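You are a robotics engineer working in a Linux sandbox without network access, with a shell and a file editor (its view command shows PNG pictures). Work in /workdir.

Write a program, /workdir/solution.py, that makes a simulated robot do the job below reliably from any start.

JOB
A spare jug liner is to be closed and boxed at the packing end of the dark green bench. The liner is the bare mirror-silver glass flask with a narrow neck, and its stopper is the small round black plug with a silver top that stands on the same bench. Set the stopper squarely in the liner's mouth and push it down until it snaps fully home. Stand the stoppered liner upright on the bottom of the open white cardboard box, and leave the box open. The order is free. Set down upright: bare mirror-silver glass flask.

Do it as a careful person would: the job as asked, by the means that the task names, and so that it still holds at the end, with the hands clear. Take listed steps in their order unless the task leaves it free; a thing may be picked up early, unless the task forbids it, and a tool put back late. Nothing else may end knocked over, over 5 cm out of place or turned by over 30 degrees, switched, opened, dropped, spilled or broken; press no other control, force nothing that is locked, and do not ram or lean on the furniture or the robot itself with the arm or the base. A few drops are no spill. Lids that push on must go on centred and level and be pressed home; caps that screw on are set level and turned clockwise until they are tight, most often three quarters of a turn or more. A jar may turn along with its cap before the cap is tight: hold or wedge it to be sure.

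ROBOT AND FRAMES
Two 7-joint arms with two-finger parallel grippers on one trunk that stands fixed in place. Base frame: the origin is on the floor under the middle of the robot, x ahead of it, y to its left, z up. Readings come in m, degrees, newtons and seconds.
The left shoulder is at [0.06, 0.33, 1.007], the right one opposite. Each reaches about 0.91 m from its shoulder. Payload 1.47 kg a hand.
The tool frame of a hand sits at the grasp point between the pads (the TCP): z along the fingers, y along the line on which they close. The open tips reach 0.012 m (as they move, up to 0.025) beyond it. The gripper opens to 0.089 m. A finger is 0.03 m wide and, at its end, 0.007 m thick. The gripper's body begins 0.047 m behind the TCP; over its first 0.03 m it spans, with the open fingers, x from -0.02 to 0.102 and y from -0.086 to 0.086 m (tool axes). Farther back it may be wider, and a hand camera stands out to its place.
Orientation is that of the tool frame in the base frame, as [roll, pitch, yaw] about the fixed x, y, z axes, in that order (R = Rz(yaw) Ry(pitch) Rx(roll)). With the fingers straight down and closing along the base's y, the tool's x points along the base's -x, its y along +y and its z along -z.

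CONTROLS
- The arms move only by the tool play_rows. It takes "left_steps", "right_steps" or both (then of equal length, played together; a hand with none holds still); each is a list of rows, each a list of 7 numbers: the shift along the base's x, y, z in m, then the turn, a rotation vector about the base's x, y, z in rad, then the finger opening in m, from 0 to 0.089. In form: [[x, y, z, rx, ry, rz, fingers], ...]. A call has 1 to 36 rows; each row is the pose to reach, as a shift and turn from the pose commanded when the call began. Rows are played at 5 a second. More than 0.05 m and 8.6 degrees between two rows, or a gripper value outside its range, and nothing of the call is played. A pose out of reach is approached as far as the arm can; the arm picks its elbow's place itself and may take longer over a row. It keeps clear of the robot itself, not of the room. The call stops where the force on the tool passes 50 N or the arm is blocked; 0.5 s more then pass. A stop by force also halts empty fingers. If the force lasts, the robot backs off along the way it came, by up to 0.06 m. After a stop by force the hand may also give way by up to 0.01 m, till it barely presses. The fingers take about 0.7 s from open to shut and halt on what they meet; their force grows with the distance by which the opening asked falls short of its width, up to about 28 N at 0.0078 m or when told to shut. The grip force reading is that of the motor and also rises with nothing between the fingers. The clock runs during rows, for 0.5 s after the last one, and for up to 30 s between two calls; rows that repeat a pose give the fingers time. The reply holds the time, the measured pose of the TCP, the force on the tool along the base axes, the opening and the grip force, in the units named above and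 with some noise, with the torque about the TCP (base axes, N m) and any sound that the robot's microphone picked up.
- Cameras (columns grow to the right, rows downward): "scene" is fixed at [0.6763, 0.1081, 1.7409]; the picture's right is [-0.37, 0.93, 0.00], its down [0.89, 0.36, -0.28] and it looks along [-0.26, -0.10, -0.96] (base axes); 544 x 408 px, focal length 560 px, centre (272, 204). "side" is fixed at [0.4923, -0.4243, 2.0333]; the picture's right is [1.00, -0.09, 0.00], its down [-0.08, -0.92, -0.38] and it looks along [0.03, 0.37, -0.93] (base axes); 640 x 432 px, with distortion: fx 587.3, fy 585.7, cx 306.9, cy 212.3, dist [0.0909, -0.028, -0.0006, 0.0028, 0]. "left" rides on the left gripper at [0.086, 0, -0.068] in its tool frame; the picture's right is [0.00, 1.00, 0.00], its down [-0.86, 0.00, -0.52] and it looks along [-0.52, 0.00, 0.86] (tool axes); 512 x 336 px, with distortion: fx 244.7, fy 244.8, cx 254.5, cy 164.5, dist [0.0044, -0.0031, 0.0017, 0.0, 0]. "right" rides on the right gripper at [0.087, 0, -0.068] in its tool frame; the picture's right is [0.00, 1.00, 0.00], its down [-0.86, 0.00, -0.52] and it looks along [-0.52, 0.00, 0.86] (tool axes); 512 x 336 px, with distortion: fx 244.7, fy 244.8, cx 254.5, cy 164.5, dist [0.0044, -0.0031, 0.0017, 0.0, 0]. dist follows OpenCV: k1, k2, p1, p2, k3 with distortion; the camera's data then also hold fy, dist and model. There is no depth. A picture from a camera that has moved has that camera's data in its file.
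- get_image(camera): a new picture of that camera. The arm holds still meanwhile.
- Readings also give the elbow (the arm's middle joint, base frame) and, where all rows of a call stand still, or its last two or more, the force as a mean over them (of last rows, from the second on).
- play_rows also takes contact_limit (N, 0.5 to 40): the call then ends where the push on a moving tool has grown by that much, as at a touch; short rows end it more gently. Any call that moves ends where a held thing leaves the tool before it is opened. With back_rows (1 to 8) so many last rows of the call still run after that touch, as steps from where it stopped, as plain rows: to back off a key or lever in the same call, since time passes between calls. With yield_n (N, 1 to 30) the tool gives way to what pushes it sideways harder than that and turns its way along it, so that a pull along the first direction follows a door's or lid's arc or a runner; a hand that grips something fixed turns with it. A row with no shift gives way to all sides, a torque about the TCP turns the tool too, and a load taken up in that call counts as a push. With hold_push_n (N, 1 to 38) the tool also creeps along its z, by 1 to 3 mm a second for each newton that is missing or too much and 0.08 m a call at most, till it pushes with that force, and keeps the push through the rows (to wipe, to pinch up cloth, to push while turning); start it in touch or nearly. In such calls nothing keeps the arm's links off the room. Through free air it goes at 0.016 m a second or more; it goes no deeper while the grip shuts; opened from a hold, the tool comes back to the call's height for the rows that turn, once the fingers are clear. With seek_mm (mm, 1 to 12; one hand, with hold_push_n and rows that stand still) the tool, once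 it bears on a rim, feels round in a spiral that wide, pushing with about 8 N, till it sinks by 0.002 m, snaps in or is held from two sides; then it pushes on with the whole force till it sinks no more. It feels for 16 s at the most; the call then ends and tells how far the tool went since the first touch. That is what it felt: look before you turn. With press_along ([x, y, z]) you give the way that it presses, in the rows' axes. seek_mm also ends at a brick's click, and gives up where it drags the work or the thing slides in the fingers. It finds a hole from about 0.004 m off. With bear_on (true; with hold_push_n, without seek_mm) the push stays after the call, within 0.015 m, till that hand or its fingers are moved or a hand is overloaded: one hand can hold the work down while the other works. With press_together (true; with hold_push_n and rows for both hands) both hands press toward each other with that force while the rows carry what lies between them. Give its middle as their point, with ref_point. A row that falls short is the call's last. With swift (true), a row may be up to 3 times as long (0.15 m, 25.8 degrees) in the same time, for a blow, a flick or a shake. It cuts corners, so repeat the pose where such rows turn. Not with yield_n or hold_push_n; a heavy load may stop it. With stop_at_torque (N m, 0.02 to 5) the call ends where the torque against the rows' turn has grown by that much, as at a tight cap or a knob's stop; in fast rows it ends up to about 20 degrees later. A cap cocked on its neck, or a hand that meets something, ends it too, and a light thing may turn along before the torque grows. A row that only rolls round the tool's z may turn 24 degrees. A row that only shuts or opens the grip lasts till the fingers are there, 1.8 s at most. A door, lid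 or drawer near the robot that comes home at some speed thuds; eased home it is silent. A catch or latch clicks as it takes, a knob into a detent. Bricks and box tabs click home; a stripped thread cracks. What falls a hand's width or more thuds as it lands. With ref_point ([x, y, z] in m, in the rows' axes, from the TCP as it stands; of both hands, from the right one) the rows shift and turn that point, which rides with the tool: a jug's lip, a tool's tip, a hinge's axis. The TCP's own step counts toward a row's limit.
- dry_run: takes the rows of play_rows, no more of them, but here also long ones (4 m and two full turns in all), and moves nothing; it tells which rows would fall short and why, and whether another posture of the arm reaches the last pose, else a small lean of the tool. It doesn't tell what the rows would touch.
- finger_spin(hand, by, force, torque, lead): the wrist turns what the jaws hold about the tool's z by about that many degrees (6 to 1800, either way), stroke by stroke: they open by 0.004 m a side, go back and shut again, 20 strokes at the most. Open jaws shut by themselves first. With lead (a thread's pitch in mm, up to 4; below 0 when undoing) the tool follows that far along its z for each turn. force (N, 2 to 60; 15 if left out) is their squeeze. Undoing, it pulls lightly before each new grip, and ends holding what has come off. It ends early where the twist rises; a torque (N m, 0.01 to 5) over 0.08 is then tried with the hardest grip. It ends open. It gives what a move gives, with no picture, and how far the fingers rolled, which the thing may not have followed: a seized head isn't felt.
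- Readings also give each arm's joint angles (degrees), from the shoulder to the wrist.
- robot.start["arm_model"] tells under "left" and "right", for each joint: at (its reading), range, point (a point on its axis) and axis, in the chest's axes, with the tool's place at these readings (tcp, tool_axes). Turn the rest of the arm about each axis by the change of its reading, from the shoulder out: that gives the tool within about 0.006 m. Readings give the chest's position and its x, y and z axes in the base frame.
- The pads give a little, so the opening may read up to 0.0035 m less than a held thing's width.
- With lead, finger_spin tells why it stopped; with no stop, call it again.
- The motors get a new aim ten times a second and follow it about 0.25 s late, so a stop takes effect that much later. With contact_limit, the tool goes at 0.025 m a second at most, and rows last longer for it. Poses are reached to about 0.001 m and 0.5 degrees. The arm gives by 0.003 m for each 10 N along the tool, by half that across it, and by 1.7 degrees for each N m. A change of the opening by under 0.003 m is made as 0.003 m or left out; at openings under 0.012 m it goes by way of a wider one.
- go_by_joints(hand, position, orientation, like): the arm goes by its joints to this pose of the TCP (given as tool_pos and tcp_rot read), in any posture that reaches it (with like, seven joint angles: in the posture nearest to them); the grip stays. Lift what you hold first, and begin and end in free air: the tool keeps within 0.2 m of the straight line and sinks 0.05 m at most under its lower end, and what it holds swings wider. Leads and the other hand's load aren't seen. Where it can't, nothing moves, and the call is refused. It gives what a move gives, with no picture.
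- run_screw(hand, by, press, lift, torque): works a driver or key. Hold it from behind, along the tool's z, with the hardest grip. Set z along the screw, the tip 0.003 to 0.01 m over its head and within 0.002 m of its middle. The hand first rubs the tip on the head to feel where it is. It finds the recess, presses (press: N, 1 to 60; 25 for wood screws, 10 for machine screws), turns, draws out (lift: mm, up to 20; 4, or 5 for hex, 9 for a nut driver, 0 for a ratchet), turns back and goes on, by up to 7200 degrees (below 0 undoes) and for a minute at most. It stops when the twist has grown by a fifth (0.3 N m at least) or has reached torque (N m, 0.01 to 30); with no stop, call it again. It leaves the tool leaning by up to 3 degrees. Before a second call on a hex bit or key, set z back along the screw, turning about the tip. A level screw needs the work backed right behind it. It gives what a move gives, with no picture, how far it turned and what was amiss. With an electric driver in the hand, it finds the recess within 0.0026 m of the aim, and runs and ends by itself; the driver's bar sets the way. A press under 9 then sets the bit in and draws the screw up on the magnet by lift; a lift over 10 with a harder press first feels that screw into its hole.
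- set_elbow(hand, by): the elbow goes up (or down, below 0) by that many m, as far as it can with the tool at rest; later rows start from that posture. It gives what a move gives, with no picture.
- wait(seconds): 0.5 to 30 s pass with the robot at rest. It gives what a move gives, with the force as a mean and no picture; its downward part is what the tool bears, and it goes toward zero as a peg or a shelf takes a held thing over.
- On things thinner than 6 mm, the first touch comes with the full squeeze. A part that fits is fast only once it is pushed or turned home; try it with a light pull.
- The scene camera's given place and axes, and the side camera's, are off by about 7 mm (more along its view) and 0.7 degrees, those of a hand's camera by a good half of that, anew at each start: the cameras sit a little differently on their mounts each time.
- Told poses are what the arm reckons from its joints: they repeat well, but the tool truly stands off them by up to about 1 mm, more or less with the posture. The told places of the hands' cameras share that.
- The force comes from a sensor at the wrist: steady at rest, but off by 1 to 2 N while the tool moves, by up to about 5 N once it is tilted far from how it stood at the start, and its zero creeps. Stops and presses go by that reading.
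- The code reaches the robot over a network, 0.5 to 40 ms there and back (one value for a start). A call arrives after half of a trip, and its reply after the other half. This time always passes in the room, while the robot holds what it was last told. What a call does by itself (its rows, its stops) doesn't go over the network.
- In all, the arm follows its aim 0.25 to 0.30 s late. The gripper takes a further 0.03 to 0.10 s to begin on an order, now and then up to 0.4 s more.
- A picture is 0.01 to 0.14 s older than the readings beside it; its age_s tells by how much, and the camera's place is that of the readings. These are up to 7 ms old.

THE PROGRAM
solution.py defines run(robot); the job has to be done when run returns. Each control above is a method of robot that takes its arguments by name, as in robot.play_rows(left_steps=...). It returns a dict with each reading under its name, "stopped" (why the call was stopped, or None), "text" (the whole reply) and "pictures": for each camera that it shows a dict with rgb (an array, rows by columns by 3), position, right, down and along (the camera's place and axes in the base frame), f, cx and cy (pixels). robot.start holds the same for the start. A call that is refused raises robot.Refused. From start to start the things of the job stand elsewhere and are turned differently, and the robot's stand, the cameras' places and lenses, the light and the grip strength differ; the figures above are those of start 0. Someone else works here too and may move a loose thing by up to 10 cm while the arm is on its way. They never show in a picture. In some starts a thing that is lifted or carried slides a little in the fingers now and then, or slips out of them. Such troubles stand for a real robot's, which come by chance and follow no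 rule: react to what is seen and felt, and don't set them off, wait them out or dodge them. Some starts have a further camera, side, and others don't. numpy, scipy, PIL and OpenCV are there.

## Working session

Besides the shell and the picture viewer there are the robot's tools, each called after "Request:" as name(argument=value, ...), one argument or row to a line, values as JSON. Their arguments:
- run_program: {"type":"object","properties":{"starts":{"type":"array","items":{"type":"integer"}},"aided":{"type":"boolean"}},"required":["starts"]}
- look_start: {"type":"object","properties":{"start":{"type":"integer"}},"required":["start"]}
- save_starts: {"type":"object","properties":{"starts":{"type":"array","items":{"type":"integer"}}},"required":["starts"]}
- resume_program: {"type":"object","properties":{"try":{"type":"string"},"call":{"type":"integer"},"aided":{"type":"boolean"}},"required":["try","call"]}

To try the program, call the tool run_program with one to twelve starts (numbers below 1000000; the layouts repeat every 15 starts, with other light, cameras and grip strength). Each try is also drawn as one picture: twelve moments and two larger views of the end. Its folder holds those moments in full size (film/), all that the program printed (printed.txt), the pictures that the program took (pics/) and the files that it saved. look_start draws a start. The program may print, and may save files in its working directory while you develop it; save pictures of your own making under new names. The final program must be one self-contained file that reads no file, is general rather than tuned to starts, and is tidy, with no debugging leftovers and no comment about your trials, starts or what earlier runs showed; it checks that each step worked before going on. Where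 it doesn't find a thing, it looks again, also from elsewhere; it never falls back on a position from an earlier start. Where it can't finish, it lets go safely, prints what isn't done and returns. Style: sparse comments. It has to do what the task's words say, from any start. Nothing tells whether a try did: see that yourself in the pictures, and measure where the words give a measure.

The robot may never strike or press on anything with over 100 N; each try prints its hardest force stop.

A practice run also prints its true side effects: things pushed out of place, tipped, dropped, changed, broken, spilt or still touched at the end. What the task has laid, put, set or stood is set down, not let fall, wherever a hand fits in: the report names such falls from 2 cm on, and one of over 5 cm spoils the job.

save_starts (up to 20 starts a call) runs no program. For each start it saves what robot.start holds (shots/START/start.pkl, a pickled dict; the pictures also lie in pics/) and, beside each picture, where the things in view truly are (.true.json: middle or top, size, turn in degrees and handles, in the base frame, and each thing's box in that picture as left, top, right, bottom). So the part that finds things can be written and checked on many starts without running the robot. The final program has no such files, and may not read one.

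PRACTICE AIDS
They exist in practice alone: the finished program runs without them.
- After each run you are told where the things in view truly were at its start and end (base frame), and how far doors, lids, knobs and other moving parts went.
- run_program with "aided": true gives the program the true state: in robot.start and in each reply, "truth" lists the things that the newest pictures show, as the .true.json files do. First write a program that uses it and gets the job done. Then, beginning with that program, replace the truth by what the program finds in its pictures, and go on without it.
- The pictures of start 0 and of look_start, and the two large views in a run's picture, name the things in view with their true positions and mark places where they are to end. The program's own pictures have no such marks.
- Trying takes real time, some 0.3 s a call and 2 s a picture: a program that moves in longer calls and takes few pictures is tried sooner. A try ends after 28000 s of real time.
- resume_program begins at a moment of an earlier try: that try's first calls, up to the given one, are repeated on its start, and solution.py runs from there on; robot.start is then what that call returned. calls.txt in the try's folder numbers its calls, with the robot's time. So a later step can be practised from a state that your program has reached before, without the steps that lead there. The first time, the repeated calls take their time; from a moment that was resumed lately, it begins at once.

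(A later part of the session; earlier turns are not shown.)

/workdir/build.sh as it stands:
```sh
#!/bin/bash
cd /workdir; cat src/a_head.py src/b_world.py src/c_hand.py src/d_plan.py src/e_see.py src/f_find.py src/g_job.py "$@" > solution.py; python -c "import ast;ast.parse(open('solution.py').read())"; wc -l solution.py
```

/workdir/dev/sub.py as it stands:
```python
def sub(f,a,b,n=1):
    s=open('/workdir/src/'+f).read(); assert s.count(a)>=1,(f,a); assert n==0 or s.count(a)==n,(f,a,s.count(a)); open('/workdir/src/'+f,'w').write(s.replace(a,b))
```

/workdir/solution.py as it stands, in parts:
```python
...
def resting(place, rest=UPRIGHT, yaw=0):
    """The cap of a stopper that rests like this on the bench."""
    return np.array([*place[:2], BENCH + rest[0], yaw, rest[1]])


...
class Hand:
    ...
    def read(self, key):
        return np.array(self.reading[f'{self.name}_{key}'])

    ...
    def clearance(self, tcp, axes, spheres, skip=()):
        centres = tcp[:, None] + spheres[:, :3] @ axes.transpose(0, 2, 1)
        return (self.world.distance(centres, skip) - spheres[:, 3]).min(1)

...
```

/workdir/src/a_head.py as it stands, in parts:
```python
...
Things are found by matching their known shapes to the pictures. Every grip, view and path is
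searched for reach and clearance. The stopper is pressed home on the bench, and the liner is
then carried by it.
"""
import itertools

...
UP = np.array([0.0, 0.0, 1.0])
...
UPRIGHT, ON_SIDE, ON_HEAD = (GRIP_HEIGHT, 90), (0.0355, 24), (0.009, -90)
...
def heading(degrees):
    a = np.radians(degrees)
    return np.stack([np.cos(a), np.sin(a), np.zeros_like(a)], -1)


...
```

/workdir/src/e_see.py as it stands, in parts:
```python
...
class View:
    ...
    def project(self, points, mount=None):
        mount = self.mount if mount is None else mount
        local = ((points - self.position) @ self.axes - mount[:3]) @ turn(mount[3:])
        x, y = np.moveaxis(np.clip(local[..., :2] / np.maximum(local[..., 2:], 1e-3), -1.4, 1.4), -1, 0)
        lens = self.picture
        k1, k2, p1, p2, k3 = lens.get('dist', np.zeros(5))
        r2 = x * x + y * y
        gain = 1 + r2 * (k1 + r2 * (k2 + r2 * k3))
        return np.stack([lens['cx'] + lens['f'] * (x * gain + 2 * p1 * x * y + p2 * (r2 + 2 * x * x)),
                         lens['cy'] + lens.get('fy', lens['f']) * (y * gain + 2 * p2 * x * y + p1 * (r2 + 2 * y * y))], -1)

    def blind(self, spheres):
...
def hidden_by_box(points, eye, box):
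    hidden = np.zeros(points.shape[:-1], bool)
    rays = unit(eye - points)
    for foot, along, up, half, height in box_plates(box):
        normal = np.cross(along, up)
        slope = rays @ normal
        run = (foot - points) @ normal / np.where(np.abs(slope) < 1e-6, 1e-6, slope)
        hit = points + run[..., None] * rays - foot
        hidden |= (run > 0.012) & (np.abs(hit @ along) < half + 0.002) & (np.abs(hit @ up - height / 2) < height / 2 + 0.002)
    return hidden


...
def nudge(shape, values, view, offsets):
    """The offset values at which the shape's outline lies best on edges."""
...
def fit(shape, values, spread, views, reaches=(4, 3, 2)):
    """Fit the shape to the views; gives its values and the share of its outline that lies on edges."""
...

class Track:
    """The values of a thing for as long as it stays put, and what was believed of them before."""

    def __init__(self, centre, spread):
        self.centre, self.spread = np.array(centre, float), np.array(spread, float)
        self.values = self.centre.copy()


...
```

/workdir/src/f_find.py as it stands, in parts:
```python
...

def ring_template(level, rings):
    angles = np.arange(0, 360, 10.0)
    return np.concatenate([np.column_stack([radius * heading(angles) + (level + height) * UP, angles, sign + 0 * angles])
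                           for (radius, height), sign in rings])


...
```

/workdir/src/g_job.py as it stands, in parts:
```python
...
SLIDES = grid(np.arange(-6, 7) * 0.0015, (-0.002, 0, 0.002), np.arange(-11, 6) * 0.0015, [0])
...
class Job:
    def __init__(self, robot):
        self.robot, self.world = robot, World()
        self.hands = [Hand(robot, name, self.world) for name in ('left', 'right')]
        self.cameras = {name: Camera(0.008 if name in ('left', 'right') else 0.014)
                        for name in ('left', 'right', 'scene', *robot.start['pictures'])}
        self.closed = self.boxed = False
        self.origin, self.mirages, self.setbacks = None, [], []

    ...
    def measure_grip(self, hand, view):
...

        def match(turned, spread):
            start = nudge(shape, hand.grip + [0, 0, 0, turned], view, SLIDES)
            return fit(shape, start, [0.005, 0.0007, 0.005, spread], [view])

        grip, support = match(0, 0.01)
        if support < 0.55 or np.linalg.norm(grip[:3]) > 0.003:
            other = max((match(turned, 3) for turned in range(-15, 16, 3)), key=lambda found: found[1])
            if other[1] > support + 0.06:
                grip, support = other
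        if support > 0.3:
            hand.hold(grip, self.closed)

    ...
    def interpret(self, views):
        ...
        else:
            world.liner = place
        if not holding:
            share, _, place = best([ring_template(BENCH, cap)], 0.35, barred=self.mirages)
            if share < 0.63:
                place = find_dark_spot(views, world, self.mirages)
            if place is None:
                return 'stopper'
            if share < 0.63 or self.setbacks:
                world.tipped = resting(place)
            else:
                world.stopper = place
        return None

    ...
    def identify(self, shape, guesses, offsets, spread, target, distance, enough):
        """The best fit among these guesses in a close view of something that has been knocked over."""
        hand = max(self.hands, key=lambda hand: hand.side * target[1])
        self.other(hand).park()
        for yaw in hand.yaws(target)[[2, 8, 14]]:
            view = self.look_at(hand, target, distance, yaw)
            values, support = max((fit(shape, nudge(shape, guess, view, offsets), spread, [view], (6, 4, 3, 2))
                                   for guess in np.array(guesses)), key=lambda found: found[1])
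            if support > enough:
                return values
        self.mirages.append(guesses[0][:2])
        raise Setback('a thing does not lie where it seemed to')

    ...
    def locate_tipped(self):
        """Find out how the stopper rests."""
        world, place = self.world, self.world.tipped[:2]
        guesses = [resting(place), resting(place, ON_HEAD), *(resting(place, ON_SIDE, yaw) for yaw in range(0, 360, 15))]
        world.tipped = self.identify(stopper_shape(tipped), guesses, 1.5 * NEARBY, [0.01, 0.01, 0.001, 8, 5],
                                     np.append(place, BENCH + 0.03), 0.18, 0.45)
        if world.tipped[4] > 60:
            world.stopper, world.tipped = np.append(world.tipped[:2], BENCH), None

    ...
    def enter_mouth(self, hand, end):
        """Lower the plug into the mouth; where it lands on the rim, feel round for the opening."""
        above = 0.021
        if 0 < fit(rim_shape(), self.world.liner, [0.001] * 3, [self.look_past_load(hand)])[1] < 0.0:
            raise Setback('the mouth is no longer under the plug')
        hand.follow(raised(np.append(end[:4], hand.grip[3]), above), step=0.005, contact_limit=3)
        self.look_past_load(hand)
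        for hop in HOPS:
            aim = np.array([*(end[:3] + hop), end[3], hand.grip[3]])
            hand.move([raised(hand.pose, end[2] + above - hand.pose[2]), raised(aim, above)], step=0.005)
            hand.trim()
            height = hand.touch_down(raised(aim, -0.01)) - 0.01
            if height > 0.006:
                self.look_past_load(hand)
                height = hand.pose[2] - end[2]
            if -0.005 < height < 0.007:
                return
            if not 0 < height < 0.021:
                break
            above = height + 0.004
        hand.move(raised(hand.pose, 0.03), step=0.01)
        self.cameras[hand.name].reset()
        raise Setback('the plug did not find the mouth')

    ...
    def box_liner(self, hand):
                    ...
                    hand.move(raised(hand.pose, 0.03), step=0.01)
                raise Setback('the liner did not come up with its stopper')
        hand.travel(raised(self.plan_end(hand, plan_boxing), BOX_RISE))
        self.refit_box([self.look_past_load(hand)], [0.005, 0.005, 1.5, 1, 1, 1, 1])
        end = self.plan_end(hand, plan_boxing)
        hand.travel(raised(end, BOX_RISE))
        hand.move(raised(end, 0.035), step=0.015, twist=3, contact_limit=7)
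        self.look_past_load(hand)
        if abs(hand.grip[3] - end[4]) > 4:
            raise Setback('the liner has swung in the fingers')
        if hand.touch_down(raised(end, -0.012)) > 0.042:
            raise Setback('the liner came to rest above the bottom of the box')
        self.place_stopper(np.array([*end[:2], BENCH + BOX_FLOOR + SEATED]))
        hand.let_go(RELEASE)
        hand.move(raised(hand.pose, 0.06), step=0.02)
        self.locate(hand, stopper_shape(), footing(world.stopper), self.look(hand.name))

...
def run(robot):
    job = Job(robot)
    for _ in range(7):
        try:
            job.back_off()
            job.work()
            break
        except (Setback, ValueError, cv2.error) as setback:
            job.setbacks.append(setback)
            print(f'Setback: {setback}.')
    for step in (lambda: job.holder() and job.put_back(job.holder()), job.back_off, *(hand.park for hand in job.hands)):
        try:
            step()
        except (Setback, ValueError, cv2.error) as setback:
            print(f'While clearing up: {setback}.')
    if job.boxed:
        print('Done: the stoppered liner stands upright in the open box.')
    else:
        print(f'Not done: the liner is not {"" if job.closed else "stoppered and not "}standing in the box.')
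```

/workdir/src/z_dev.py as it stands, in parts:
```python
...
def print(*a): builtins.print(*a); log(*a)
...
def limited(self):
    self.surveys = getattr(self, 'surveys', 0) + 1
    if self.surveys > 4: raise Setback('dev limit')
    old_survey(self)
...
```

```bash
cd /workdir; python - <<'EOF'
import sys; sys.path.insert(0,'dev')
from sub import sub
sub('g_job.py','''        def match(turned, spread):
            start = nudge(shape, hand.grip + [0, 0, 0, turned], view, SLIDES)
            return fit(shape, start, [0.005, 0.0007, 0.005, spread], [view])

        grip, support = match(0, 0.01)
        if support < 0.55 or np.linalg.norm(grip[:3]) > 0.003:
            other = max((match(turned, 3) for turned in range(-15, 16, 3)), key=lambda found: found[1])
            if other[1] > support + 0.06:
                grip, support = other
        if support > 0.3:
''','''        def match(start, swing=0.01):
            return fit(shape, start, [0.005, 0.0007, 0.005, swing], [view])

        grip, support = match(nudge(shape, hand.grip, view, SLIDES))
        if support < 0.55 or np.linalg.norm(grip[:3]) > 0.003:
            swung = [match(nudge(shape, hand.grip + [0, 0, 0, angle], view, SLIDES), 3) for angle in range(-15, 16, 3)]
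            slid = [match(np.append(values[:3], hand.grip[3])) for values, _ in swung]
            grip, support = best_fit([(grip, support), *slid])
            if best_fit(swung)[1] > support + 0.06:
                grip, support = best_fit(swung)
        if support > 0.3:
''')
sub('e_see.py','''class Track:''','''def best_fit(fits):
    return max(fits, key=lambda found: found[1])


class Track:''')
sub('g_job.py','''            values, support = max((fit(shape, nudge(shape, guess, view, offsets), spread, [view], (6, 4, 3, 2))
                                   for guess in np.array(guesses)), key=lambda found: found[1])
''','''            values, support = best_fit(fit(shape, nudge(shape, guess, view, offsets), spread, [view], (6, 4, 3, 2))
                                       for guess in np.array(guesses))
''')
sub('g_job.py','[1] < 0.0:','[1] < 0.4:')
sub('g_job.py','if abs(hand.grip[3] - end[4]) > 4:','if abs(hand.grip[3] - end[4]) > 6:')
sub('g_job.py','self.origin, self.mirages, self.setbacks = None, [], []','self.origin, self.mirages, self.disturbed = None, [], False')
sub('g_job.py','if share < 0.63 or self.setbacks:','if share < 0.63 or self.disturbed:')
sub('g_job.py','job.setbacks.append(setback)','job.disturbed = True')
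EOF
./build.sh; awk 'length>120{print FILENAME": "FNR": "length}' src/[a-g]_*.py; python -m pyflakes solution.py 2>&1 | head; python - <<'EOF'
import re,ast
s=open('/workdir/solution.py').read(); t=ast.parse(s)
names=set()
for n in ast.walk(t):
    if isinstance(n,(ast.FunctionDef,ast.ClassDef)): names.add(n.name)
for n in t.body:
    if isinstance(n,ast.Assign):
        for x in ast.walk(n.targets[0]):
            if isinstance(x,ast.Name): names.add(x.id)
print([n for n in names if len(re.findall(r'\b'+n+r'\b',s))<2])
EOF
```

```text
1586 solution.py
src/e_see.py: 24: 123
src/e_see.py: 138: 125
src/f_find.py: 68: 121
src/g_job.py: 257: 121
python3.13: No module named pyflakes
[]
```

```bash
cd /workdir; python - <<'EOF'
import sys; sys.path.insert(0,'dev')
from sub import sub
sub('e_see.py','''        return np.stack([lens['cx'] + lens['f'] * (x * gain + 2 * p1 * x * y + p2 * (r2 + 2 * x * x)),
                         lens['cy'] + lens.get('fy', lens['f']) * (y * gain + 2 * p2 * x * y + p1 * (r2 + 2 * y * y))], -1)
''','''        u = x * gain + 2 * p1 * x * y + p2 * (r2 + 2 * x * x)
        v = y * gain + 2 * p2 * x * y + p1 * (r2 + 2 * y * y)
        return np.stack([lens['cx'] + lens['f'] * u, lens['cy'] + lens.get('fy', lens['f']) * v], -1)
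''')
sub('e_see.py','''        hidden |= (run > 0.012) & (np.abs(hit @ along) < half + 0.002) & (np.abs(hit @ up - height / 2) < height / 2 + 0.002)
''','''        on_plate = (np.abs(hit @ along) < half + 0.002) & (np.abs(hit @ up - height / 2) < height / 2 + 0.002)
        hidden |= on_plate & (run > 0.012)
''')
sub('f_find.py','''    return np.concatenate([np.column_stack([radius * heading(angles) + (level + height) * UP, angles, sign + 0 * angles])
                           for (radius, height), sign in rings])
''','''    return np.array([[*(radius * heading(angle) + (level + height) * UP), angle, sign]
                     for (radius, height), sign in rings for angle in np.arange(0, 360, 10.0)])
''')
sub('f_find.py','''def ring_template(level, rings):
    angles = np.arange(0, 360, 10.0)
''','''def ring_template(level, rings):
''')
sub('g_job.py','''        guesses = [resting(place), resting(place, ON_HEAD), *(resting(place, ON_SIDE, yaw) for yaw in range(0, 360, 15))]
''','''        guesses = [resting(place), resting(place, ON_HEAD)]
        guesses += [resting(place, ON_SIDE, yaw) for yaw in range(0, 360, 15)]
''')
sub('a_head.py','''searched for reach and clearance. The stopper is pressed home on the bench, and the liner is
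then carried by it.
''','''searched for reach and clearance. The stopper is pressed home on the bench, and the liner is
then carried by it. After a step that fails, the bench is surveyed again, and a liner or stopper
that has been knocked over is stood up first.
''')
EOF
./build.sh; cp solution.py old/final_a.py
```

```text
1589 solution.py
```

Request:
run_program(
  starts=[80,81,82,83,84,85,86,87,88,89,90,91],
  aided=false,
)

```text
start 80: the simulator could not run this start; take another

start 81: the program ran to its end; ended at 269 s after 140 calls; force stops 0; side effects: none; picture: runs/041_start81/film.png
truly, at the start (base frame, m): bare glass liner middle [0.6, 0.027, 0.825], turned -144.0 degrees; gift box top [0.619, -0.216, 0.753], turned -67.0 degrees; jug box front flap middle [0.533, -0.254, 0.998], turned to 35.0 degrees (shut -90.0, open 35.0); jug box left flap middle [0.572, -0.109, 0.993], turned to 40.0 degrees (shut -90.0, open 40.0); jug box back flap middle [0.7, -0.181, 1.002], turned to 25.0 degrees (shut -90.0, open 35.0); jug box right flap middle [0.665, -0.323, 0.993], turned to 40.0 degrees (shut -90.0, open 40.0); jug stopper middle [0.55, 0.24, 0.777], turned -90.0 degrees; jug box middle [0.619, -0.216, 0.859], turned -67.0 degrees; silicone seal ring middle [0.698, 0.381, 0.922], turned -127.0 degrees
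truly, at the end (base frame, m): bare glass liner middle [0.619, -0.216, 0.828], turned -172.0 degrees; jug box front flap middle [0.533, -0.254, 0.998], turned to 35.0 degrees (shut -90.0, open 35.0); jug box left flap middle [0.572, -0.109, 0.993], turned to 40.0 degrees (shut -90.0, open 40.0); jug box right flap middle [0.665, -0.323, 0.993], turned to 40.0 degrees (shut -90.0, open 40.0); jug stopper middle [0.619, -0.216, 0.919], turned -123.0 degrees; jug box back flap middle [0.7, -0.181, 1.002], turned to 25.0 degrees (shut -90.0, open 35.0); silicone seal ring middle [0.698, 0.381, 0.922], turned -127.0 degrees; jug box middle [0.619, -0.216, 0.859], turned -67.0 degrees; silicone seal ring middle [0.649, 0.528, 0.923], turned 50.0 degrees
truly, parts that move: jug box front flap turns from -90 (shut) to 35 (open) degrees: 35 at the start, 35 to 35 on the way, 35 at the end; jug box left flap turns from -90 (shut) to 40 (open) degrees: 40 at the start, 40 to 40 on the way, 40 at the end; jug box back flap turns from -90 (shut) to 35 (open) degrees: 25 at the start, 25 to 25 on the way, 25 at the end; jug box right flap turns from -90 (shut) to 40 (open) degrees: 40 at the start, 40 to 40 on the way, 40 at the end
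Setback: a thing is not where it was seen before.
Done: the stoppered liner stands upright in the open box.

start 82: the program ran to its end; ended at 178 s after 96 calls; force stops 0; side effects: none; picture: runs/041_start82/film.png
truly, at the start (base frame, m): bare glass liner middle [0.608, -0.06, 0.825], turned 50.0 degrees; gift box top [0.597, -0.315, 0.753], turned -14.0 degrees; jug box left flap middle [0.484, -0.287, 0.993], turned to 40.0 degrees (shut -90.0, open 40.0); jug stopper middle [0.6, 0.14, 0.777], turned -90.0 degrees; jug box back flap middle [0.619, -0.229, 1.002], turned to 25.0 degrees (shut -90.0, open 35.0); jug box front flap middle [0.574, -0.406, 0.998], turned to 35.0 degrees (shut -90.0, open 35.0); silicone seal ring middle [0.748, 0.281, 0.922], turned -127.0 degrees; vacuum jug middle [0.743, 0.266, 0.852], turned 70.0 degrees; vacuum jug's liner middle [0.748, 0.281, 0.844], turned -127.0 degrees; jug box middle [0.597, -0.315, 0.859], turned -14.0 degrees; leak test card middle [0.73, 0.1, 0.75], turned -93.0 degrees; vacuum jug middle [0.708, 0.415, 0.852], turned 125.0 degrees; vacuum jug's liner middle [0.699, 0.428, 0.845], turned 50.0 degrees; jug box right flap middle [0.71, -0.344, 0.993], turned to 40.0 degrees (shut -90.0, open 40.0); packing paper middle [0.664, 0.39, 0.75], its own corners [[0.514, 0.57, 0.75], [0.514, 0.21, 0.75], [0.814, 0.21, 0.75], [0.814, 0.57, 0.75]], 100% lying open; jug base middle [0.748, 0.281, 0.759], turned 70.0 degrees
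truly, at the end (base frame, m): bare glass liner middle [0.599, -0.314, 0.828], turned 40.0 degrees; gift box top [0.597, -0.315, 0.753], turned -14.0 degrees; jug box left flap middle [0.484, -0.287, 0.993], turned to 40.0 degrees (shut -90.0, open 40.0); jug box front flap middle [0.574, -0.406, 0.998], turned to 35.0 degrees (shut -90.0, open 35.0); jug box back flap middle [0.619, -0.229, 1.002], turned to 25.0 degrees (shut -90.0, open 35.0); jug stopper middle [0.599, -0.314, 0.919], turned -117.0 degrees; jug box middle [0.597, -0.315, 0.859], turned -14.0 degrees; jug box right flap middle [0.71, -0.344, 0.993], turned to 40.0 degrees (shut -90.0, open 40.0)
truly, parts that move: jug box left flap turns from -90 (shut) to 40 (open) degrees: 40 at the start, 40 to 40 on the way, 40 at the end; jug box back flap turns from -90 (shut) to 35 (open) degrees: 25 at the start, 25 to 25 on the way, 25 at the end; jug box front flap turns from -90 (shut) to 35 (open) degrees: 35 at the start, 35 to 35 on the way, 35 at the end; jug box right flap turns from -90 (shut) to 40 (open) degrees: 40 at the start, 40 to 40 on the way, 40 at the end
Done: the stoppered liner stands upright in the open box.

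start 83: the program ran to its end; ended at 174 s after 94 calls; force stops 0; side effects: none; picture: runs/041_start83/film.png
truly, at the start (base frame, m): bare glass liner middle [0.583, 0.077, 0.825], turned 167.0 degrees; gift box top [0.729, -0.223, 0.753], turned 99.0 degrees; jug box back flap middle [0.641, -0.237, 1.002], turned to 25.0 degrees (shut -90.0, open 35.0); jug box right flap middle [0.711, -0.108, 0.993], turned to 40.0 degrees (shut -90.0, open 40.0); jug stopper middle [0.6, 0.24, 0.777], turned -90.0 degrees; jug box left flap middle [0.747, -0.338, 0.993], turned to 40.0 degrees (shut -90.0, open 40.0); jug box middle [0.729, -0.223, 0.859], turned 99.0 degrees
truly, at the end (base frame, m): bare glass liner middle [0.728, -0.222, 0.828], turned 33.0 degrees; gift box top [0.729, -0.223, 0.753], turned 99.0 degrees; jug box back flap middle [0.641, -0.237, 1.002], turned to 25.0 degrees (shut -90.0, open 35.0); jug box left flap middle [0.747, -0.338, 0.993], turned to 40.0 degrees (shut -90.0, open 40.0)
truly, parts that move: jug box back flap turns from -90 (shut) to 35 (open) degrees: 25 at the start, 25 to 25 on the way, 25 at the end; jug box right flap turns from -90 (shut) to 40 (open) degrees: 40 at the start, 40 to 40 on the way, 40 at the end; jug box left flap turns from -90 (shut) to 40 (open) degrees: 40 at the start, 40 to 40 on the way, 40 at the end; jug box front flap turns from -90 (shut) to 35 (open) degrees: 35 at the start, 35 to 35 on the way, 35 at the end
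Done: the stoppered liner stands upright in the open box.

start 84: the program ran to its end; ended at 186 s after 95 calls; force stops 0; side effects: none; picture: runs/041_start84/film.png
truly, at the start (base frame, m): bare glass liner middle [0.553, 0.019, 0.825], turned -6.0 degrees; gift box top [0.675, -0.176, 0.753], turned -72.0 degrees; jug box front flap middle [0.585, -0.205, 0.998], turned to 35.0 degrees (shut -90.0, open 35.0); jug box left flap middle [0.639, -0.065, 0.993], turned to 40.0 degrees (shut -90.0, open 40.0); jug box right flap middle [0.711, -0.287, 0.993], turned to 40.0 degrees (shut -90.0, open 40.0); jug box back flap middle [0.759, -0.149, 1.002], turned to 25.0 degrees (shut -90.0, open 35.0); jug box middle [0.675, -0.176, 0.859], turned -72.0 degrees; jug stopper middle [0.6, 0.24, 0.777], turned -90.0 degrees
truly, at the end (base frame, m): bare glass liner middle [0.675, -0.175, 0.828], turned -12.0 degrees; gift box top [0.675, -0.176, 0.753], turned -72.0 degrees; jug box front flap middle [0.585, -0.205, 0.998], turned to 35.0 degrees (shut -90.0, open 35.0); jug box right flap middle [0.711, -0.287, 0.993], turned to 40.0 degrees (shut -90.0, open 40.0); jug box left flap middle [0.639, -0.065, 0.993], turned to 40.0 degrees (shut -90.0, open 40.0); jug stopper middle [0.675, -0.175, 0.919], turned -74.0 degrees
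truly, parts that move: jug box front flap turns from -90 (shut) to 35 (open) degrees: 35 at the start, 35 to 35 on the way, 35 at the end; jug box left flap turns from -90 (shut) to 40 (open) degrees: 40 at the start, 40 to 40 on the way, 40 at the end; jug box right flap turns from -90 (shut) to 40 (open) degrees: 40 at the start, 40 to 40 on the way, 40 at the end; jug box back flap turns from -90 (shut) to 35 (open) degrees: 25 at the start, 25 to 25 on the way, 25 at the end
Done: the stoppered liner stands upright in the open box.

start 85: the program ran to its end; ended at 452 s after 229 calls; force stops 0; side effects: marker was pushed out of place; picture: runs/041_start85/film.png
truly, at the start (base frame, m): bare glass liner middle [0.592, 0.069, 0.825], turned -108.0 degrees; gift box top [0.702, -0.226, 0.753], turned -22.0 degrees; jug box left flap middle [0.594, -0.183, 0.993], turned to 40.0 degrees (shut -90.0, open 40.0); jug stopper middle [0.6, 0.24, 0.777], turned -90.0 degrees; jug box front flap middle [0.668, -0.314, 0.998], turned to 35.0 degrees (shut -90.0, open 35.0); jug box back flap middle [0.735, -0.144, 1.002], turned to 25.0 degrees (shut -90.0, open 35.0); silicone seal ring middle [0.748, 0.381, 0.922], turned -127.0 degrees; vacuum jug middle [0.743, 0.366, 0.852], turned 70.0 degrees; jug box middle [0.702, -0.226, 0.859], turned -22.0 degrees
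truly, at the end (base frame, m): bare glass liner middle [0.704, -0.227, 0.828], turned -61.0 degrees; gift box top [0.702, -0.226, 0.753], turned -22.0 degrees; jug box left flap middle [0.594, -0.183, 0.993], turned to 40.0 degrees (shut -90.0, open 40.0); jug box front flap middle [0.668, -0.314, 0.998], turned to 35.0 degrees (shut -90.0, open 35.0); jug stopper middle [0.704, -0.227, 0.919], turned -101.0 degrees
truly, parts that move: jug box left flap turns from -90 (shut) to 40 (open) degrees: 40 at the start, 40 to 40 on the way, 40 at the end; jug box front flap turns from -90 (shut) to 35 (open) degrees: 35 at the start, 35 to 35 on the way, 35 at the end; jug box back flap turns from -90 (shut) to 35 (open) degrees: 25 at the start, 25 to 25 on the way, 25 at the end; jug box right flap turns from -90 (shut) to 40 (open) degrees: 40 at the start, 40 to 40 on the way, 40 at the end
Setback: a thing is not where it was seen before.
Setback: the fingers did not close on the liner's lip.
Setback: a thing is not where it was seen before.
Setback: the left hand has no clear way.
Done: the stoppered liner stands upright in the open box.

start 86: the program ran to its end; ended at 181 s after 94 calls; force stops 0; side effects: none; picture: runs/041_start86/film.png
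truly, at the start (base frame, m): bare glass liner middle [0.546, -0.02, 0.825], turned 167.0 degrees; gift box top [0.646, -0.279, 0.753], turned 81.0 degrees; jug box back flap middle [0.558, -0.265, 1.002], turned to 25.0 degrees (shut -90.0, open 35.0); jug box right flap middle [0.665, -0.164, 0.993], turned to 40.0 degrees (shut -90.0, open 40.0); jug box left flap middle [0.627, -0.394, 0.993], turned to 40.0 degrees (shut -90.0, open 40.0); jug stopper middle [0.6, 0.19, 0.777], turned -90.0 degrees; jug box middle [0.646, -0.279, 0.859], turned 81.0 degrees; jug box front flap middle [0.739, -0.294, 0.998], turned to 35.0 degrees (shut -90.0, open 35.0)
truly, at the end (base frame, m): bare glass liner middle [0.646, -0.276, 0.828], turned -11.0 degrees; gift box top [0.646, -0.279, 0.753], turned 81.0 degrees; jug box back flap middle [0.558, -0.265, 1.002], turned to 25.0 degrees (shut -90.0, open 35.0); jug box left flap middle [0.627, -0.394, 0.993], turned to 40.0 degrees (shut -90.0, open 40.0); jug stopper middle [0.646, -0.276, 0.919], turned 86.0 degrees; jug box right flap middle [0.665, -0.164, 0.993], turned to 40.0 degrees (shut -90.0, open 40.0); jug box front flap middle [0.739, -0.294, 0.998], turned to 35.0 degrees (shut -90.0, open 35.0); jug box middle [0.646, -0.279, 0.859], turned 81.0 degrees
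truly, parts that move: jug box back flap turns from -90 (shut) to 35 (open) degrees: 25 at the start, 25 to 25 on the way, 25 at the end; jug box right flap turns from -90 (shut) to 40 (open) degrees: 40 at the start, 40 to 40 on the way, 40 at the end; jug box left flap turns from -90 (shut) to 40 (open) degrees: 40 at the start, 40 to 40 on the way, 40 at the end; jug box front flap turns from -90 (shut) to 35 (open) degrees: 35 at the start, 35 to 35 on the way, 35 at the end
Done: the stoppered liner stands upright in the open box.

start 87: the program ran to its end; ended at 330 s after 218 calls; force stops 0; side effects: none; picture: runs/041_start87/film.png
truly, at the start (base frame, m): bare glass liner middle [0.564, 0.005, 0.825], turned 118.0 degrees; gift box top [0.617, -0.202, 0.753], turned 161.0 degrees; jug box right flap middle [0.507, -0.165, 0.993], turned to 40.0 degrees (shut -90.0, open 40.0); jug box back flap middle [0.588, -0.286, 1.002], turned to 25.0 degrees (shut -90.0, open 35.0); jug box front flap middle [0.647, -0.113, 0.998], turned to 35.0 degrees (shut -90.0, open 35.0); jug stopper middle [0.6, 0.14, 0.777], turned -90.0 degrees; jug box middle [0.617, -0.202, 0.859], turned 161.0 degrees; jug box left flap middle [0.727, -0.24, 0.993], turned to 40.0 degrees (shut -90.0, open 40.0); silicone seal ring middle [0.748, 0.281, 0.922], turned -127.0 degrees; vacuum jug middle [0.743, 0.266, 0.852], turned 70.0 degrees; vacuum jug's liner middle [0.748, 0.281, 0.844], turned -127.0 degrees; vacuum jug middle [0.708, 0.415, 0.852], turned 125.0 degrees; leak test card middle [0.73, 0.1, 0.75], turned -93.0 degrees
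truly, at the end (base frame, m): bare glass liner middle [0.616, -0.202, 0.828], turned -173.0 degrees; gift box top [0.617, -0.202, 0.753], turned 161.0 degrees; jug box right flap middle [0.507, -0.165, 0.993], turned to 40.0 degrees (shut -90.0, open 40.0); jug box back flap middle [0.588, -0.286, 1.002], turned to 25.0 degrees (shut -90.0, open 35.0); jug stopper middle [0.616, -0.202, 0.919], turned -4.0 degrees; jug box front flap middle [0.647, -0.113, 0.998], turned to 35.0 degrees (shut -90.0, open 35.0); jug box left flap middle [0.727, -0.24, 0.993], turned to 40.0 degrees (shut -90.0, open 40.0); jug box middle [0.617, -0.202, 0.859], turned 161.0 degrees
truly, parts that move: jug box right flap turns from -90 (shut) to 40 (open) degrees: 40 at the start, 40 to 40 on the way, 40 at the end; jug box back flap turns from -90 (shut) to 35 (open) degrees: 25 at the start, 25 to 25 on the way, 25 at the end; jug box front flap turns from -90 (shut) to 35 (open) degrees: 35 at the start, 35 to 35 on the way, 35 at the end; jug box left flap turns from -90 (shut) to 40 (open) degrees: 40 at the start, 40 to 40 on the way, 40 at the end
Setback: the mouth is no longer under the plug.
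Done: the stoppered liner stands upright in the open box.

start 88: the program ran to its end; ended at 153 s after 85 calls; force stops 0; side effects: none; picture: runs/041_start88/film.png
truly, at the start (base frame, m): bare glass liner middle [0.6, -0.054, 0.825], turned -125.0 degrees; gift box top [0.598, -0.309, 0.753], turned -133.0 degrees; jug box front flap middle [0.529, -0.245, 0.998], turned to 35.0 degrees (shut -90.0, open 35.0); jug box right flap middle [0.518, -0.394, 0.993], turned to 40.0 degrees (shut -90.0, open 40.0); jug box left flap middle [0.678, -0.224, 0.993], turned to 40.0 degrees (shut -90.0, open 40.0); jug box middle [0.598, -0.309, 0.859], turned -133.0 degrees; jug box back flap middle [0.662, -0.37, 1.002], turned to 25.0 degrees (shut -90.0, open 35.0); jug stopper middle [0.55, 0.14, 0.777], turned -90.0 degrees; silicone seal ring middle [0.698, 0.281, 0.922], turned -127.0 degrees; vacuum jug middle [0.693, 0.266, 0.852], turned 70.0 degrees; marker pen middle [0.72, -0.06, 0.759], turned -80.0 degrees; leak test card middle [0.68, 0.1, 0.75], turned -93.0 degrees; vacuum jug's liner middle [0.698, 0.281, 0.844], turned -127.0 degrees
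truly, at the end (base frame, m): bare glass liner middle [0.597, -0.311, 0.828], turned -150.0 degrees; jug box right flap middle [0.518, -0.394, 0.993], turned to 40.0 degrees (shut -90.0, open 40.0); jug box front flap middle [0.529, -0.245, 0.998], turned to 35.0 degrees (shut -90.0, open 35.0); jug stopper middle [0.597, -0.311, 0.919], turned -116.0 degrees; jug box back flap middle [0.662, -0.37, 1.002], turned to 25.0 degrees (shut -90.0, open 35.0); jug box left flap middle [0.678, -0.224, 0.993], turned to 40.0 degrees (shut -90.0, open 40.0); silicone seal ring middle [0.649, 0.428, 0.923], turned 50.0 degrees; jug box middle [0.598, -0.309, 0.859], turned -133.0 degrees; silicone seal ring middle [0.698, 0.281, 0.922], turned -127.0 degrees; vacuum jug middle [0.658, 0.415, 0.852], turned 125.0 degrees
truly, parts that move: jug box front flap turns from -90 (shut) to 35 (open) degrees: 35 at the start, 35 to 35 on the way, 35 at the end; jug box right flap turns from -90 (shut) to 40 (open) degrees: 40 at the start, 40 to 40 on the way, 40 at the end; jug box left flap turns from -90 (shut) to 40 (open) degrees: 40 at the start, 40 to 40 on the way, 40 at the end; jug box back flap turns from -90 (shut) to 35 (open) degrees: 25 at the start, 25 to 25 on the way, 25 at the end
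Done: the stoppered liner stands upright in the open box.

start 89: the program ran to its end; ended at 265 s after 138 calls; force stops 0; side effects: none; picture: runs/041_start89/film.png
truly, at the start (base frame, m): bare glass liner middle [0.601, 0.069, 0.825], turned -100.0 degrees; gift box top [0.689, -0.237, 0.753], turned 180.0 degrees; jug box right flap middle [0.572, -0.237, 0.993], turned to 40.0 degrees (shut -90.0, open 40.0); jug box front flap middle [0.689, -0.143, 0.998], turned to 35.0 degrees (shut -90.0, open 35.0); jug stopper middle [0.6, 0.19, 0.777], turned -90.0 degrees; jug box back flap middle [0.688, -0.326, 1.002], turned to 25.0 degrees (shut -90.0, open 35.0); jug box middle [0.689, -0.237, 0.859], turned 180.0 degrees; silicone seal ring middle [0.748, 0.331, 0.922], turned -127.0 degrees; vacuum jug middle [0.743, 0.316, 0.852], turned 70.0 degrees; vacuum jug's liner middle [0.748, 0.331, 0.844], turned -127.0 degrees; silicone seal ring middle [0.699, 0.478, 0.923], turned 50.0 degrees; jug box left flap middle [0.806, -0.238, 0.993], turned to 40.0 degrees (shut -90.0, open 40.0); vacuum jug middle [0.708, 0.465, 0.852], turned 125.0 degrees; leak test card middle [0.73, 0.15, 0.75], turned -93.0 degrees; vacuum jug's liner middle [0.699, 0.478, 0.845], turned 50.0 degrees; packing paper middle [0.664, 0.44, 0.75], its own corners [[0.514, 0.62, 0.75], [0.514, 0.26, 0.75], [0.814, 0.26, 0.75], [0.814, 0.62, 0.75]], 100% lying open
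truly, at the end (base frame, m): bare glass liner middle [0.691, -0.236, 0.828], turned -134.0 degrees; gift box top [0.689, -0.237, 0.753], turned 180.0 degrees; jug box right flap middle [0.572, -0.237, 0.993], turned to 40.0 degrees (shut -90.0, open 40.0); jug box back flap middle [0.688, -0.326, 1.002], turned to 25.0 degrees (shut -90.0, open 35.0); jug box front flap middle [0.689, -0.143, 0.998], turned to 35.0 degrees (shut -90.0, open 35.0); jug stopper middle [0.691, -0.236, 0.919], turned 108.0 degrees
truly, parts that move: jug box right flap turns from -90 (shut) to 40 (open) degrees: 40 at the start, 40 to 40 on the way, 40 at the end; jug box front flap turns from -90 (shut) to 35 (open) degrees: 35 at the start, 35 to 35 on the way, 35 at the end; jug box back flap turns from -90 (shut) to 35 (open) degrees: 25 at the start, 25 to 25 on the way, 25 at the end; jug box left flap turns from -90 (shut) to 40 (open) degrees: 40 at the start, 40 to 40 on the way, 40 at the end
Setback: a thing is not where it was seen before.
Done: the stoppered liner stands upright in the open box.

start 90: the program ran to its end; ended at 185 s after 95 calls; force stops 0; side effects: none; picture: runs/041_start90/film.png
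truly, at the start (base frame, m): bare glass liner middle [0.611, 0.119, 0.825], turned -22.0 degrees; gift box top [0.606, -0.138, 0.753], turned 128.0 degrees; jug box right flap middle [0.533, -0.046, 0.992], turned to 41.5 degrees (shut -90.0, open 40.0); jug box back flap middle [0.536, -0.193, 1.002], turned to 25.0 degrees (shut -90.0, open 35.0); jug box front flap middle [0.68, -0.08, 0.998], turned to 35.0 degrees (shut -90.0, open 35.0); jug box middle [0.606, -0.138, 0.859], turned 128.0 degrees; jug box left flap middle [0.678, -0.23, 0.993], turned to 40.0 degrees (shut -90.0, open 40.0); jug stopper middle [0.6, 0.24, 0.777], turned -90.0 degrees; silicone seal ring middle [0.748, 0.381, 0.922], turned -127.0 degrees; vacuum jug middle [0.743, 0.366, 0.852], turned 70.0 degrees; vacuum jug's liner middle [0.748, 0.381, 0.844], turned -127.0 degrees; leak test card middle [0.73, 0.2, 0.75], turned -93.0 degrees
truly, at the end (base frame, m): bare glass liner middle [0.607, -0.138, 0.828], turned 18.0 degrees; gift box top [0.606, -0.138, 0.753], turned 128.0 degrees; jug box back flap middle [0.537, -0.193, 1.002], turned to 25.0 degrees (shut -90.0, open 35.0); jug box right flap middle [0.533, -0.046, 0.992], turned to 41.5 degrees (shut -90.0, open 40.0); jug box left flap middle [0.678, -0.23, 0.993], turned to 40.0 degrees (shut -90.0, open 40.0); jug stopper middle [0.607, -0.138, 0.919], turned -46.0 degrees
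truly, parts that move: jug box right flap turns from -90 (shut) to 40 (open) degrees: 41.5 at the start, 41.5 to 41.5 on the way, 41.5 at the end; jug box back flap turns from -90 (shut) to 35 (open) degrees: 25 at the start, 25 to 25 on the way, 25 at the end; jug box front flap turns from -90 (shut) to 35 (open) degrees: 35 at the start, 35 to 35 on the way, 35 at the end; jug box left flap turns from -90 (shut) to 40 (open) degrees: 40 at the start, 40 to 40 on the way, 40 at the end
Done: the stoppered liner stands upright in the open box.

start 91: the program ran to its end; ended at 186 s after 98 calls; force stops 0; side effects: none; picture: runs/041_start91/film.png
truly, at the start (base frame, m): bare glass liner middle [0.608, 0.018, 0.825], turned -176.0 degrees; gift box top [0.693, -0.263, 0.753], turned -120.0 degrees; jug box front flap middle [0.611, -0.216, 0.998], turned to 35.0 degrees (shut -90.0, open 35.0); jug box right flap middle [0.635, -0.364, 0.993], turned to 40.0 degrees (shut -90.0, open 40.0); jug box left flap middle [0.751, -0.162, 0.993], turned to 40.0 degrees (shut -90.0, open 40.0); jug box middle [0.693, -0.263, 0.859], turned -120.0 degrees; jug box back flap middle [0.77, -0.307, 1.002], turned to 25.0 degrees (shut -90.0, open 35.0); jug stopper middle [0.6, 0.14, 0.777], turned -90.0 degrees
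truly, at the end (base frame, m): bare glass liner middle [0.693, -0.265, 0.828], turned -172.0 degrees; jug box front flap middle [0.611, -0.216, 0.998], turned to 35.0 degrees (shut -90.0, open 35.0); jug box right flap middle [0.635, -0.364, 0.993], turned to 40.0 degrees (shut -90.0, open 40.0); jug stopper middle [0.693, -0.265, 0.919], turned -82.0 degrees; silicone seal ring middle [0.699, 0.428, 0.923], turned 50.0 degrees
truly, parts that move: jug box front flap turns from -90 (shut) to 35 (open) degrees: 35 at the start, 35 to 35 on the way, 35 at the end; jug box right flap turns from -90 (shut) to 40 (open) degrees: 40 at the start, 40 to 40 on the way, 40 at the end; jug box left flap turns from -90 (shut) to 40 (open) degrees: 40 at the start, 40 to 40 on the way, 40 at the end; jug box back flap turns from -90 (shut) to 35 (open) degrees: 25 at the start, 25 to 25 on the way, 25 at the end
Done: the stoppered liner stands upright in the open box.
```

View /workdir/runs/041_start85/film.png

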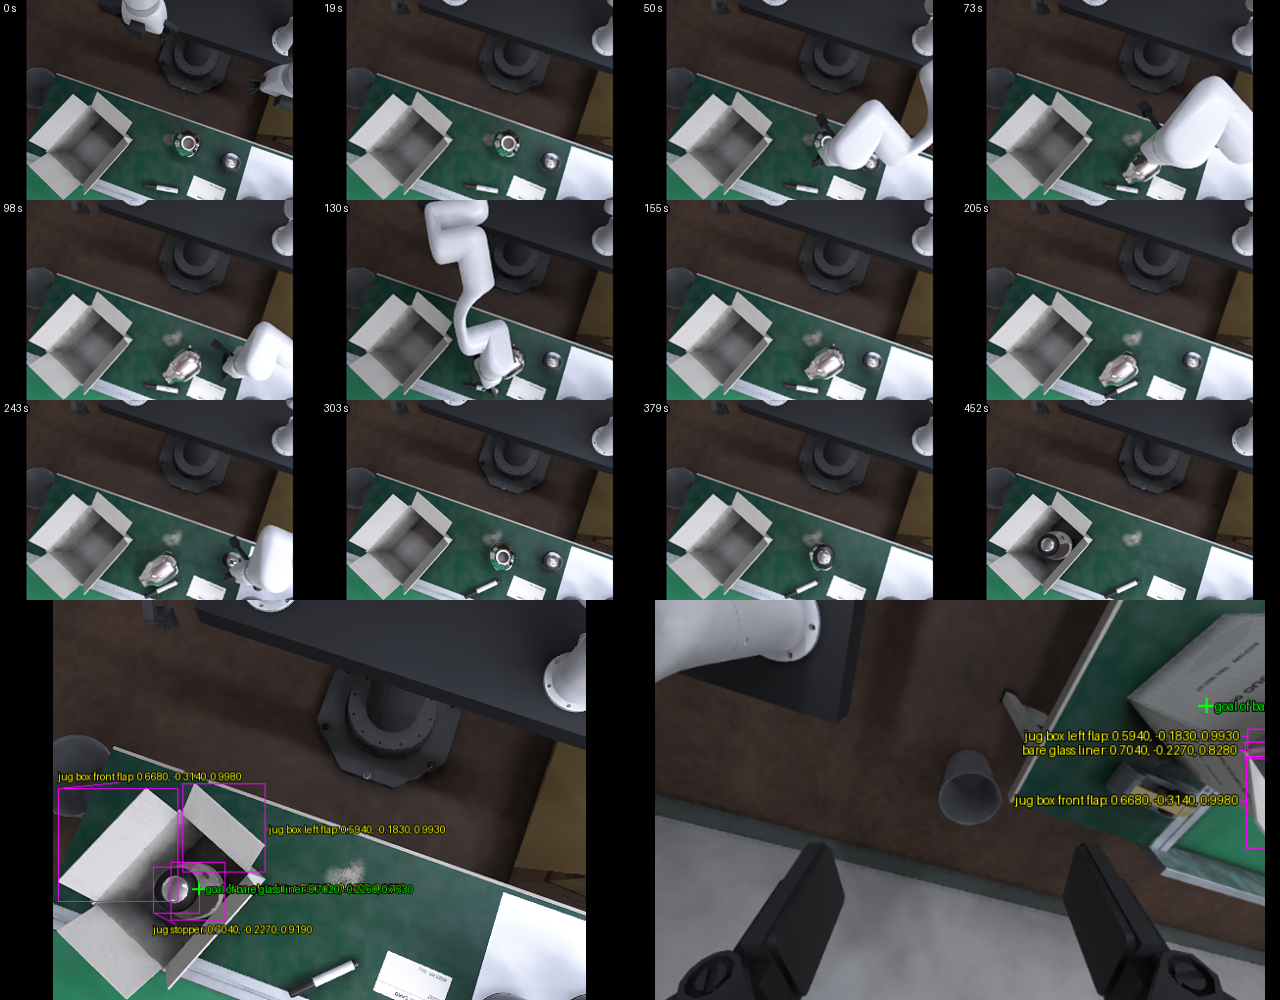

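```bash
cd /workdir; ls runs/041_start85 runs/041_start85/pics runs/041_start85/film; cut -c1-110 runs/041_start85/calls.txt | awk '{printf "%s | ", $0} END{print ""}' | cut -c1-7000
```

```text
runs/041_start85:
calls.txt
film
film.png
pics
printed.txt
solution.py

runs/041_start85/film:
00_0s.png
01_19s.png
02_50s.png
03_73s.png
04_98s.png
05_130s.png
06_155s.png
07_205s.png
08_243s.png
09_303s.png
10_379s.png
11_452s.png

runs/041_start85/pics:
000_left.json
000_left.png
000_right.json
000_right.png
000_scene.json
000_scene.png
000_side.json
000_side.png
009_scene.json
009_scene.png
010_side.json
010_side.png
012_left.json
012_left.png
014_left.json
014_left.png
019_right.json
019_right.png
022_right.json
022_right.png
027_left.json
027_left.png
030_left.json
030_left.png
032_left.json
032_left.png
036_left.json
036_left.png
038_left.json
038_left.png
043_left.json
043_left.png
049_left.json
049_left.png
056_scene.json
056_scene.png
057_side.json
057_side.png
059_right.json
059_right.png
062_right.json
062_right.png
071_left.json
071_left.png
074_left.json
074_left.png
092_scene.json
092_scene.png
093_side.json
093_side.png
095_left.json
095_left.png
097_left.json
097_left.png
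101_right.json
101_right.png
103_right.json
103_right.png
108_left.json
108_left.png
110_left.json
110_left.png
129_left.json
129_left.png
135_scene.json
135_scene.png
136_side.json
136_side.png
138_left.json
138_left.png
140_left.json
140_left.png
145_right.json
145_right.png
147_right.json
147_right.png
151_left.json
151_left.png
154_right.json
154_right.png
177_scene.json
177_scene.png
178_side.json
178_side.png
181_left.json
181_left.png
183_left.json
183_left.png
186_right.json
186_right.png
188_right.json
188_right.png
192_left.json
192_left.png
194_left.json
194_left.png
196_left.json
196_left.png
199_left.json
199_left.png
203_left.json
203_left.png
207_left.json
207_left.png
209_left.json
209_left.png
211_left.json
211_left.png
230_right.json
230_right.png
232_right.json
232_right.png
234_right.json
234_right.png
237_right.json
237_right.png
241_right.json
241_right.png
244_right.json
244_right.png
248_right.json
248_right.png
253_right.json
253_right.png
257_right.json
257_right.png
262_right.json
262_right.png
1 1.2 s wait | 2 2.7 s play_rows | 3 3.8 s wait | 4 5.2 s play_rows | 5 8.2 s play_rows | 6 11.2 s play_rows | 7 11.2 s get_image | 8 11.2 s get_image | 9 13.9 s play_rows | 10 13.9 s get_image | 11 16.1 s play_rows | 12 16.1 s get_image | 13 18.9 s play_rows | 14 19.9 s set_elbow | 15 23.0 s play_rows | 16 23.0 s get_image | 17 25.2 s play_rows | 18 25.2 s get_image | 19 27.6 s play_rows | 20 37.3 s play_rows | 21 40.6 s play_rows | 22 40.6 s get_image | 23 44.8 s play_rows | 24 44.8 s get_image | 25 48.9 s play_rows | 26 48.9 s get_image | 27 50.4 s set_elbow | 28 52.7 s play_rows | 29 52.7 s get_image | 30 54.4 s play_rows | 31 54.4 s get_image | 32 55.7 s wait | 33 58.4 s play_rows | 34 60.1 s play_rows | 35 60.1 s get_image | 36 61.9 s play_rows | 37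 63.0 s wait | 38 67.0 s play_rows | 39 67.0 s get_image | 40 69.2 s wait | 41 71.5 s play_rows | 42 72.7 s wait | 43 73.5 s set_elbow | 44 77.5 s play_rows | 45 77.5 s get_image | 46 77.5 s get_image | 47 80.8 s play_rows | 48 80.8 s get_image | 49 83.1 s play_rows | 50 83.2 s get_image | 51 85.5 s play_rows | 52 92.5 s play_rows | 53 96.0 s play_rows | 54 97.8 s play_rows | 55 99.9 s play_rows | 56 101.8 s play_rows | 57 101.8 s get_image | 58 106.2 s play_rows | 59 106.2 s get_image | 60 107.6 s set_elbow | 61 111.5 s play_rows | 62 117.0 s play_rows | 63 117.0 s dry_run | 64 118.5 s play_rows | 65 121.3 s play_rows | 66 123.4 s play_rows | 67 124.5 s wait | 68 125.6 s wait | 69 128.1 s wait | 70 130.1 s play_rows | 71 134.8 s play_rows | 72 139.4 s play_rows | 73 139.4 s get_image | 74 139.5 s get_image | 75 142.1 s play_rows | 76 142.1 s get_image | 77 144.3 s play_rows | 78 144.3 s get_image | 79 147.1 s play_rows | 80 150.3 s play_rows | 81 150.3 s get_image | 82 152.7 s play_rows | 83 152.7 s get_image | 84 155.1 s play_rows | 85 163.5 s play_rows | 86 163.6 s get_image | 87 167.6 s play_rows | 88 167.6 s get_image | 89 171.9 s play_rows | 90 177.6 s play_rows | 91 177.6 s dry_run | 92 179.1 s play_rows | 93 181.8 s play_rows | 94 183.6 s play_rows | 95 191.4 s play_rows | 96 192.8 s play_rows | 97 194.3 s play_rows | 98 196.1 s play_rows | 99 198.2 s play_rows | 100 199.8 s play_rows | 101 201.3 s set_elbow | 102 205.5 s play_rows | 103 209.1 s play_rows | 104 209.1 s get_image | 105 210.2 s wait | 106 213.2 s play_rows | 107 214.3 s wait | 108 217.9 s play_rows | 109 217.9 s get_image | 110 218.0 s get_image | 111 220.6 s play_rows | 112 220.6 s get_image | 113 222.9 s play_rows | 114 222.9 s get_image | 115 225.7 s play_rows | 116 227.0 s set_elbow | 117 230.1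 s play_rows | 118 230.1 s get_image | 119 232.3 s play_rows | 120 232.4 s get_image | 121 234.8 s play_rows | 122 242.5 s play_rows | 123 242.5 s get_image | 124 247.5 s play_rows | 125 252.1 s play_rows | 126 252.1 s get_image | 127 257.0 s play_rows | 128 261.6 s play_rows | 129 261.6 s dry_run | 130 263.2 s play_rows | 131 265.9 s play_rows | 132 267.6 s play_rows | 133 273.2 s play_rows | 134 277.9 s play_rows | 135 279.4 s play_rows | 136 280.9 s play_rows | 137 282.4 s play_rows | 138 284.6 s play_rows | 139 286.1 s play_rows | 140 288.9 s wait | 141 291.9 s play_rows | 142 293.0 s wait | 143 294.9 s set_elbow | 144 299.2 s play_rows | 145 303.4 s play_rows | 146 303.4 s get_image | 147 303.4 s get_image | 148 305.7 s set_elbow | 149 308.3 s play_rows | 150 308.3 s get_image | 151 310.6 s play_rows | 152 310.6 s get_image | 153 313.4 s play_rows | 154 316.6 s play_rows | 155 316.6 s get_image | 156 318.8 s play_rows | 157 318.9 s get_image | 158 321.2 s play_rows | 159 329.5 s play_rows | 160 329.5 s get_image | 161 333.7 s play_rows | 162 333.7 s get_image | 163 336.8 s play_rows | 164 336.8 s get_image | 165 338.7 s play_rows | 166 338.7 s get_image | 167 340.2 s wait | 168 342.8 s play_rows | 169 344.3 s play_rows | 170 344.3 s get_image | 171 346.2 s play_rows | 172 347.4 s wait | 173 351.4 s play_rows | 174 351.4 s get_image | 175 353.3 s play_rows | 176 353.3 s get_image | 177 355.1 s play_rows | 178 355.1 s get_image | 179 356.4 s play_rows | 180 357.3 s play_rows | 181 359.8 s play_rows | 182 360.9 s wait | 183 362.1 s play_rows | 184 363.2 s play_rows | 185 364.4 s play_rows | 186 365.5 s play_rows | 187 366.7 s play_rows | 188 367.8 s play_rows | 189 369.0 s play_rows | 190 370.1 s play_rows | 191 371.7 s play_rows | 192 373.8 s play_rows | 193 379.2 s play_rows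 | 194 384.1 s play_rows | 195 384.1 s get_image | 196 387.0 s play_rows | 197 387.0 s get_image | 198 390.0 s play_rows | 199 390.0 s get_image | 200 391.7 s set_elbow | 201 395.8 s play_rows | 202 395.8 s get_image | 203 399.0 s set_elbow | 204 403.0 s play_rows | 205 403.0 s get_image | 206 405.6 s set_elbow | 207 407.1 s play_rows | 208 407.1 s get_image | 209 408.4 s wait | 210 411.0 s play_rows | 211 412.8 s play_rows | 212 412.8 s get_image | 213 414.5 s play_rows | 214 415.6 s wait | 215 417.2 s set_elbow | 216 424.1 s play_rows | 217 424.1 s get_image | 218 425.7 s play_rows | 219 435.2 s play_rows | 220 435.2 s get_image | 221 438.9 s play_rows | 222 440.4 s play_rows | 223 442.6 s play_rows | 224 444.3 s play_rows | 225 444.3 s get_image | 226 445.7 s wait | 227 446.8 s wait | 228 448.9 s play_rows | 229 452.3 s play_rows | 
```

```bash
cd /workdir; ./build.sh src/z_dev.py; sed -i 's/self.surveys > 4/self.surveys > 6/' src/z_dev.py; ./build.sh src/z_dev.py; python - <<'EOF'
import cv2,numpy as np
fs=['03_73s','04_98s','05_130s','06_155s','07_205s','08_243s']
ims=[cv2.imread(f'/workdir/runs/041_start85/film/{f}.png') for f in fs]; print(ims[0].shape)
ims=[cv2.resize(i[220:408,200:480],None,fx=1.6,fy=1.6,interpolation=cv2.INTER_CUBIC) for i in ims]
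cv2.imwrite('/workdir/dev/m1.png',np.vstack([np.hstack(ims[:3]),np.hstack(ims[3:])]))
EOF
```

```text
1662 solution.py
1662 solution.py
(400, 640, 3)
```

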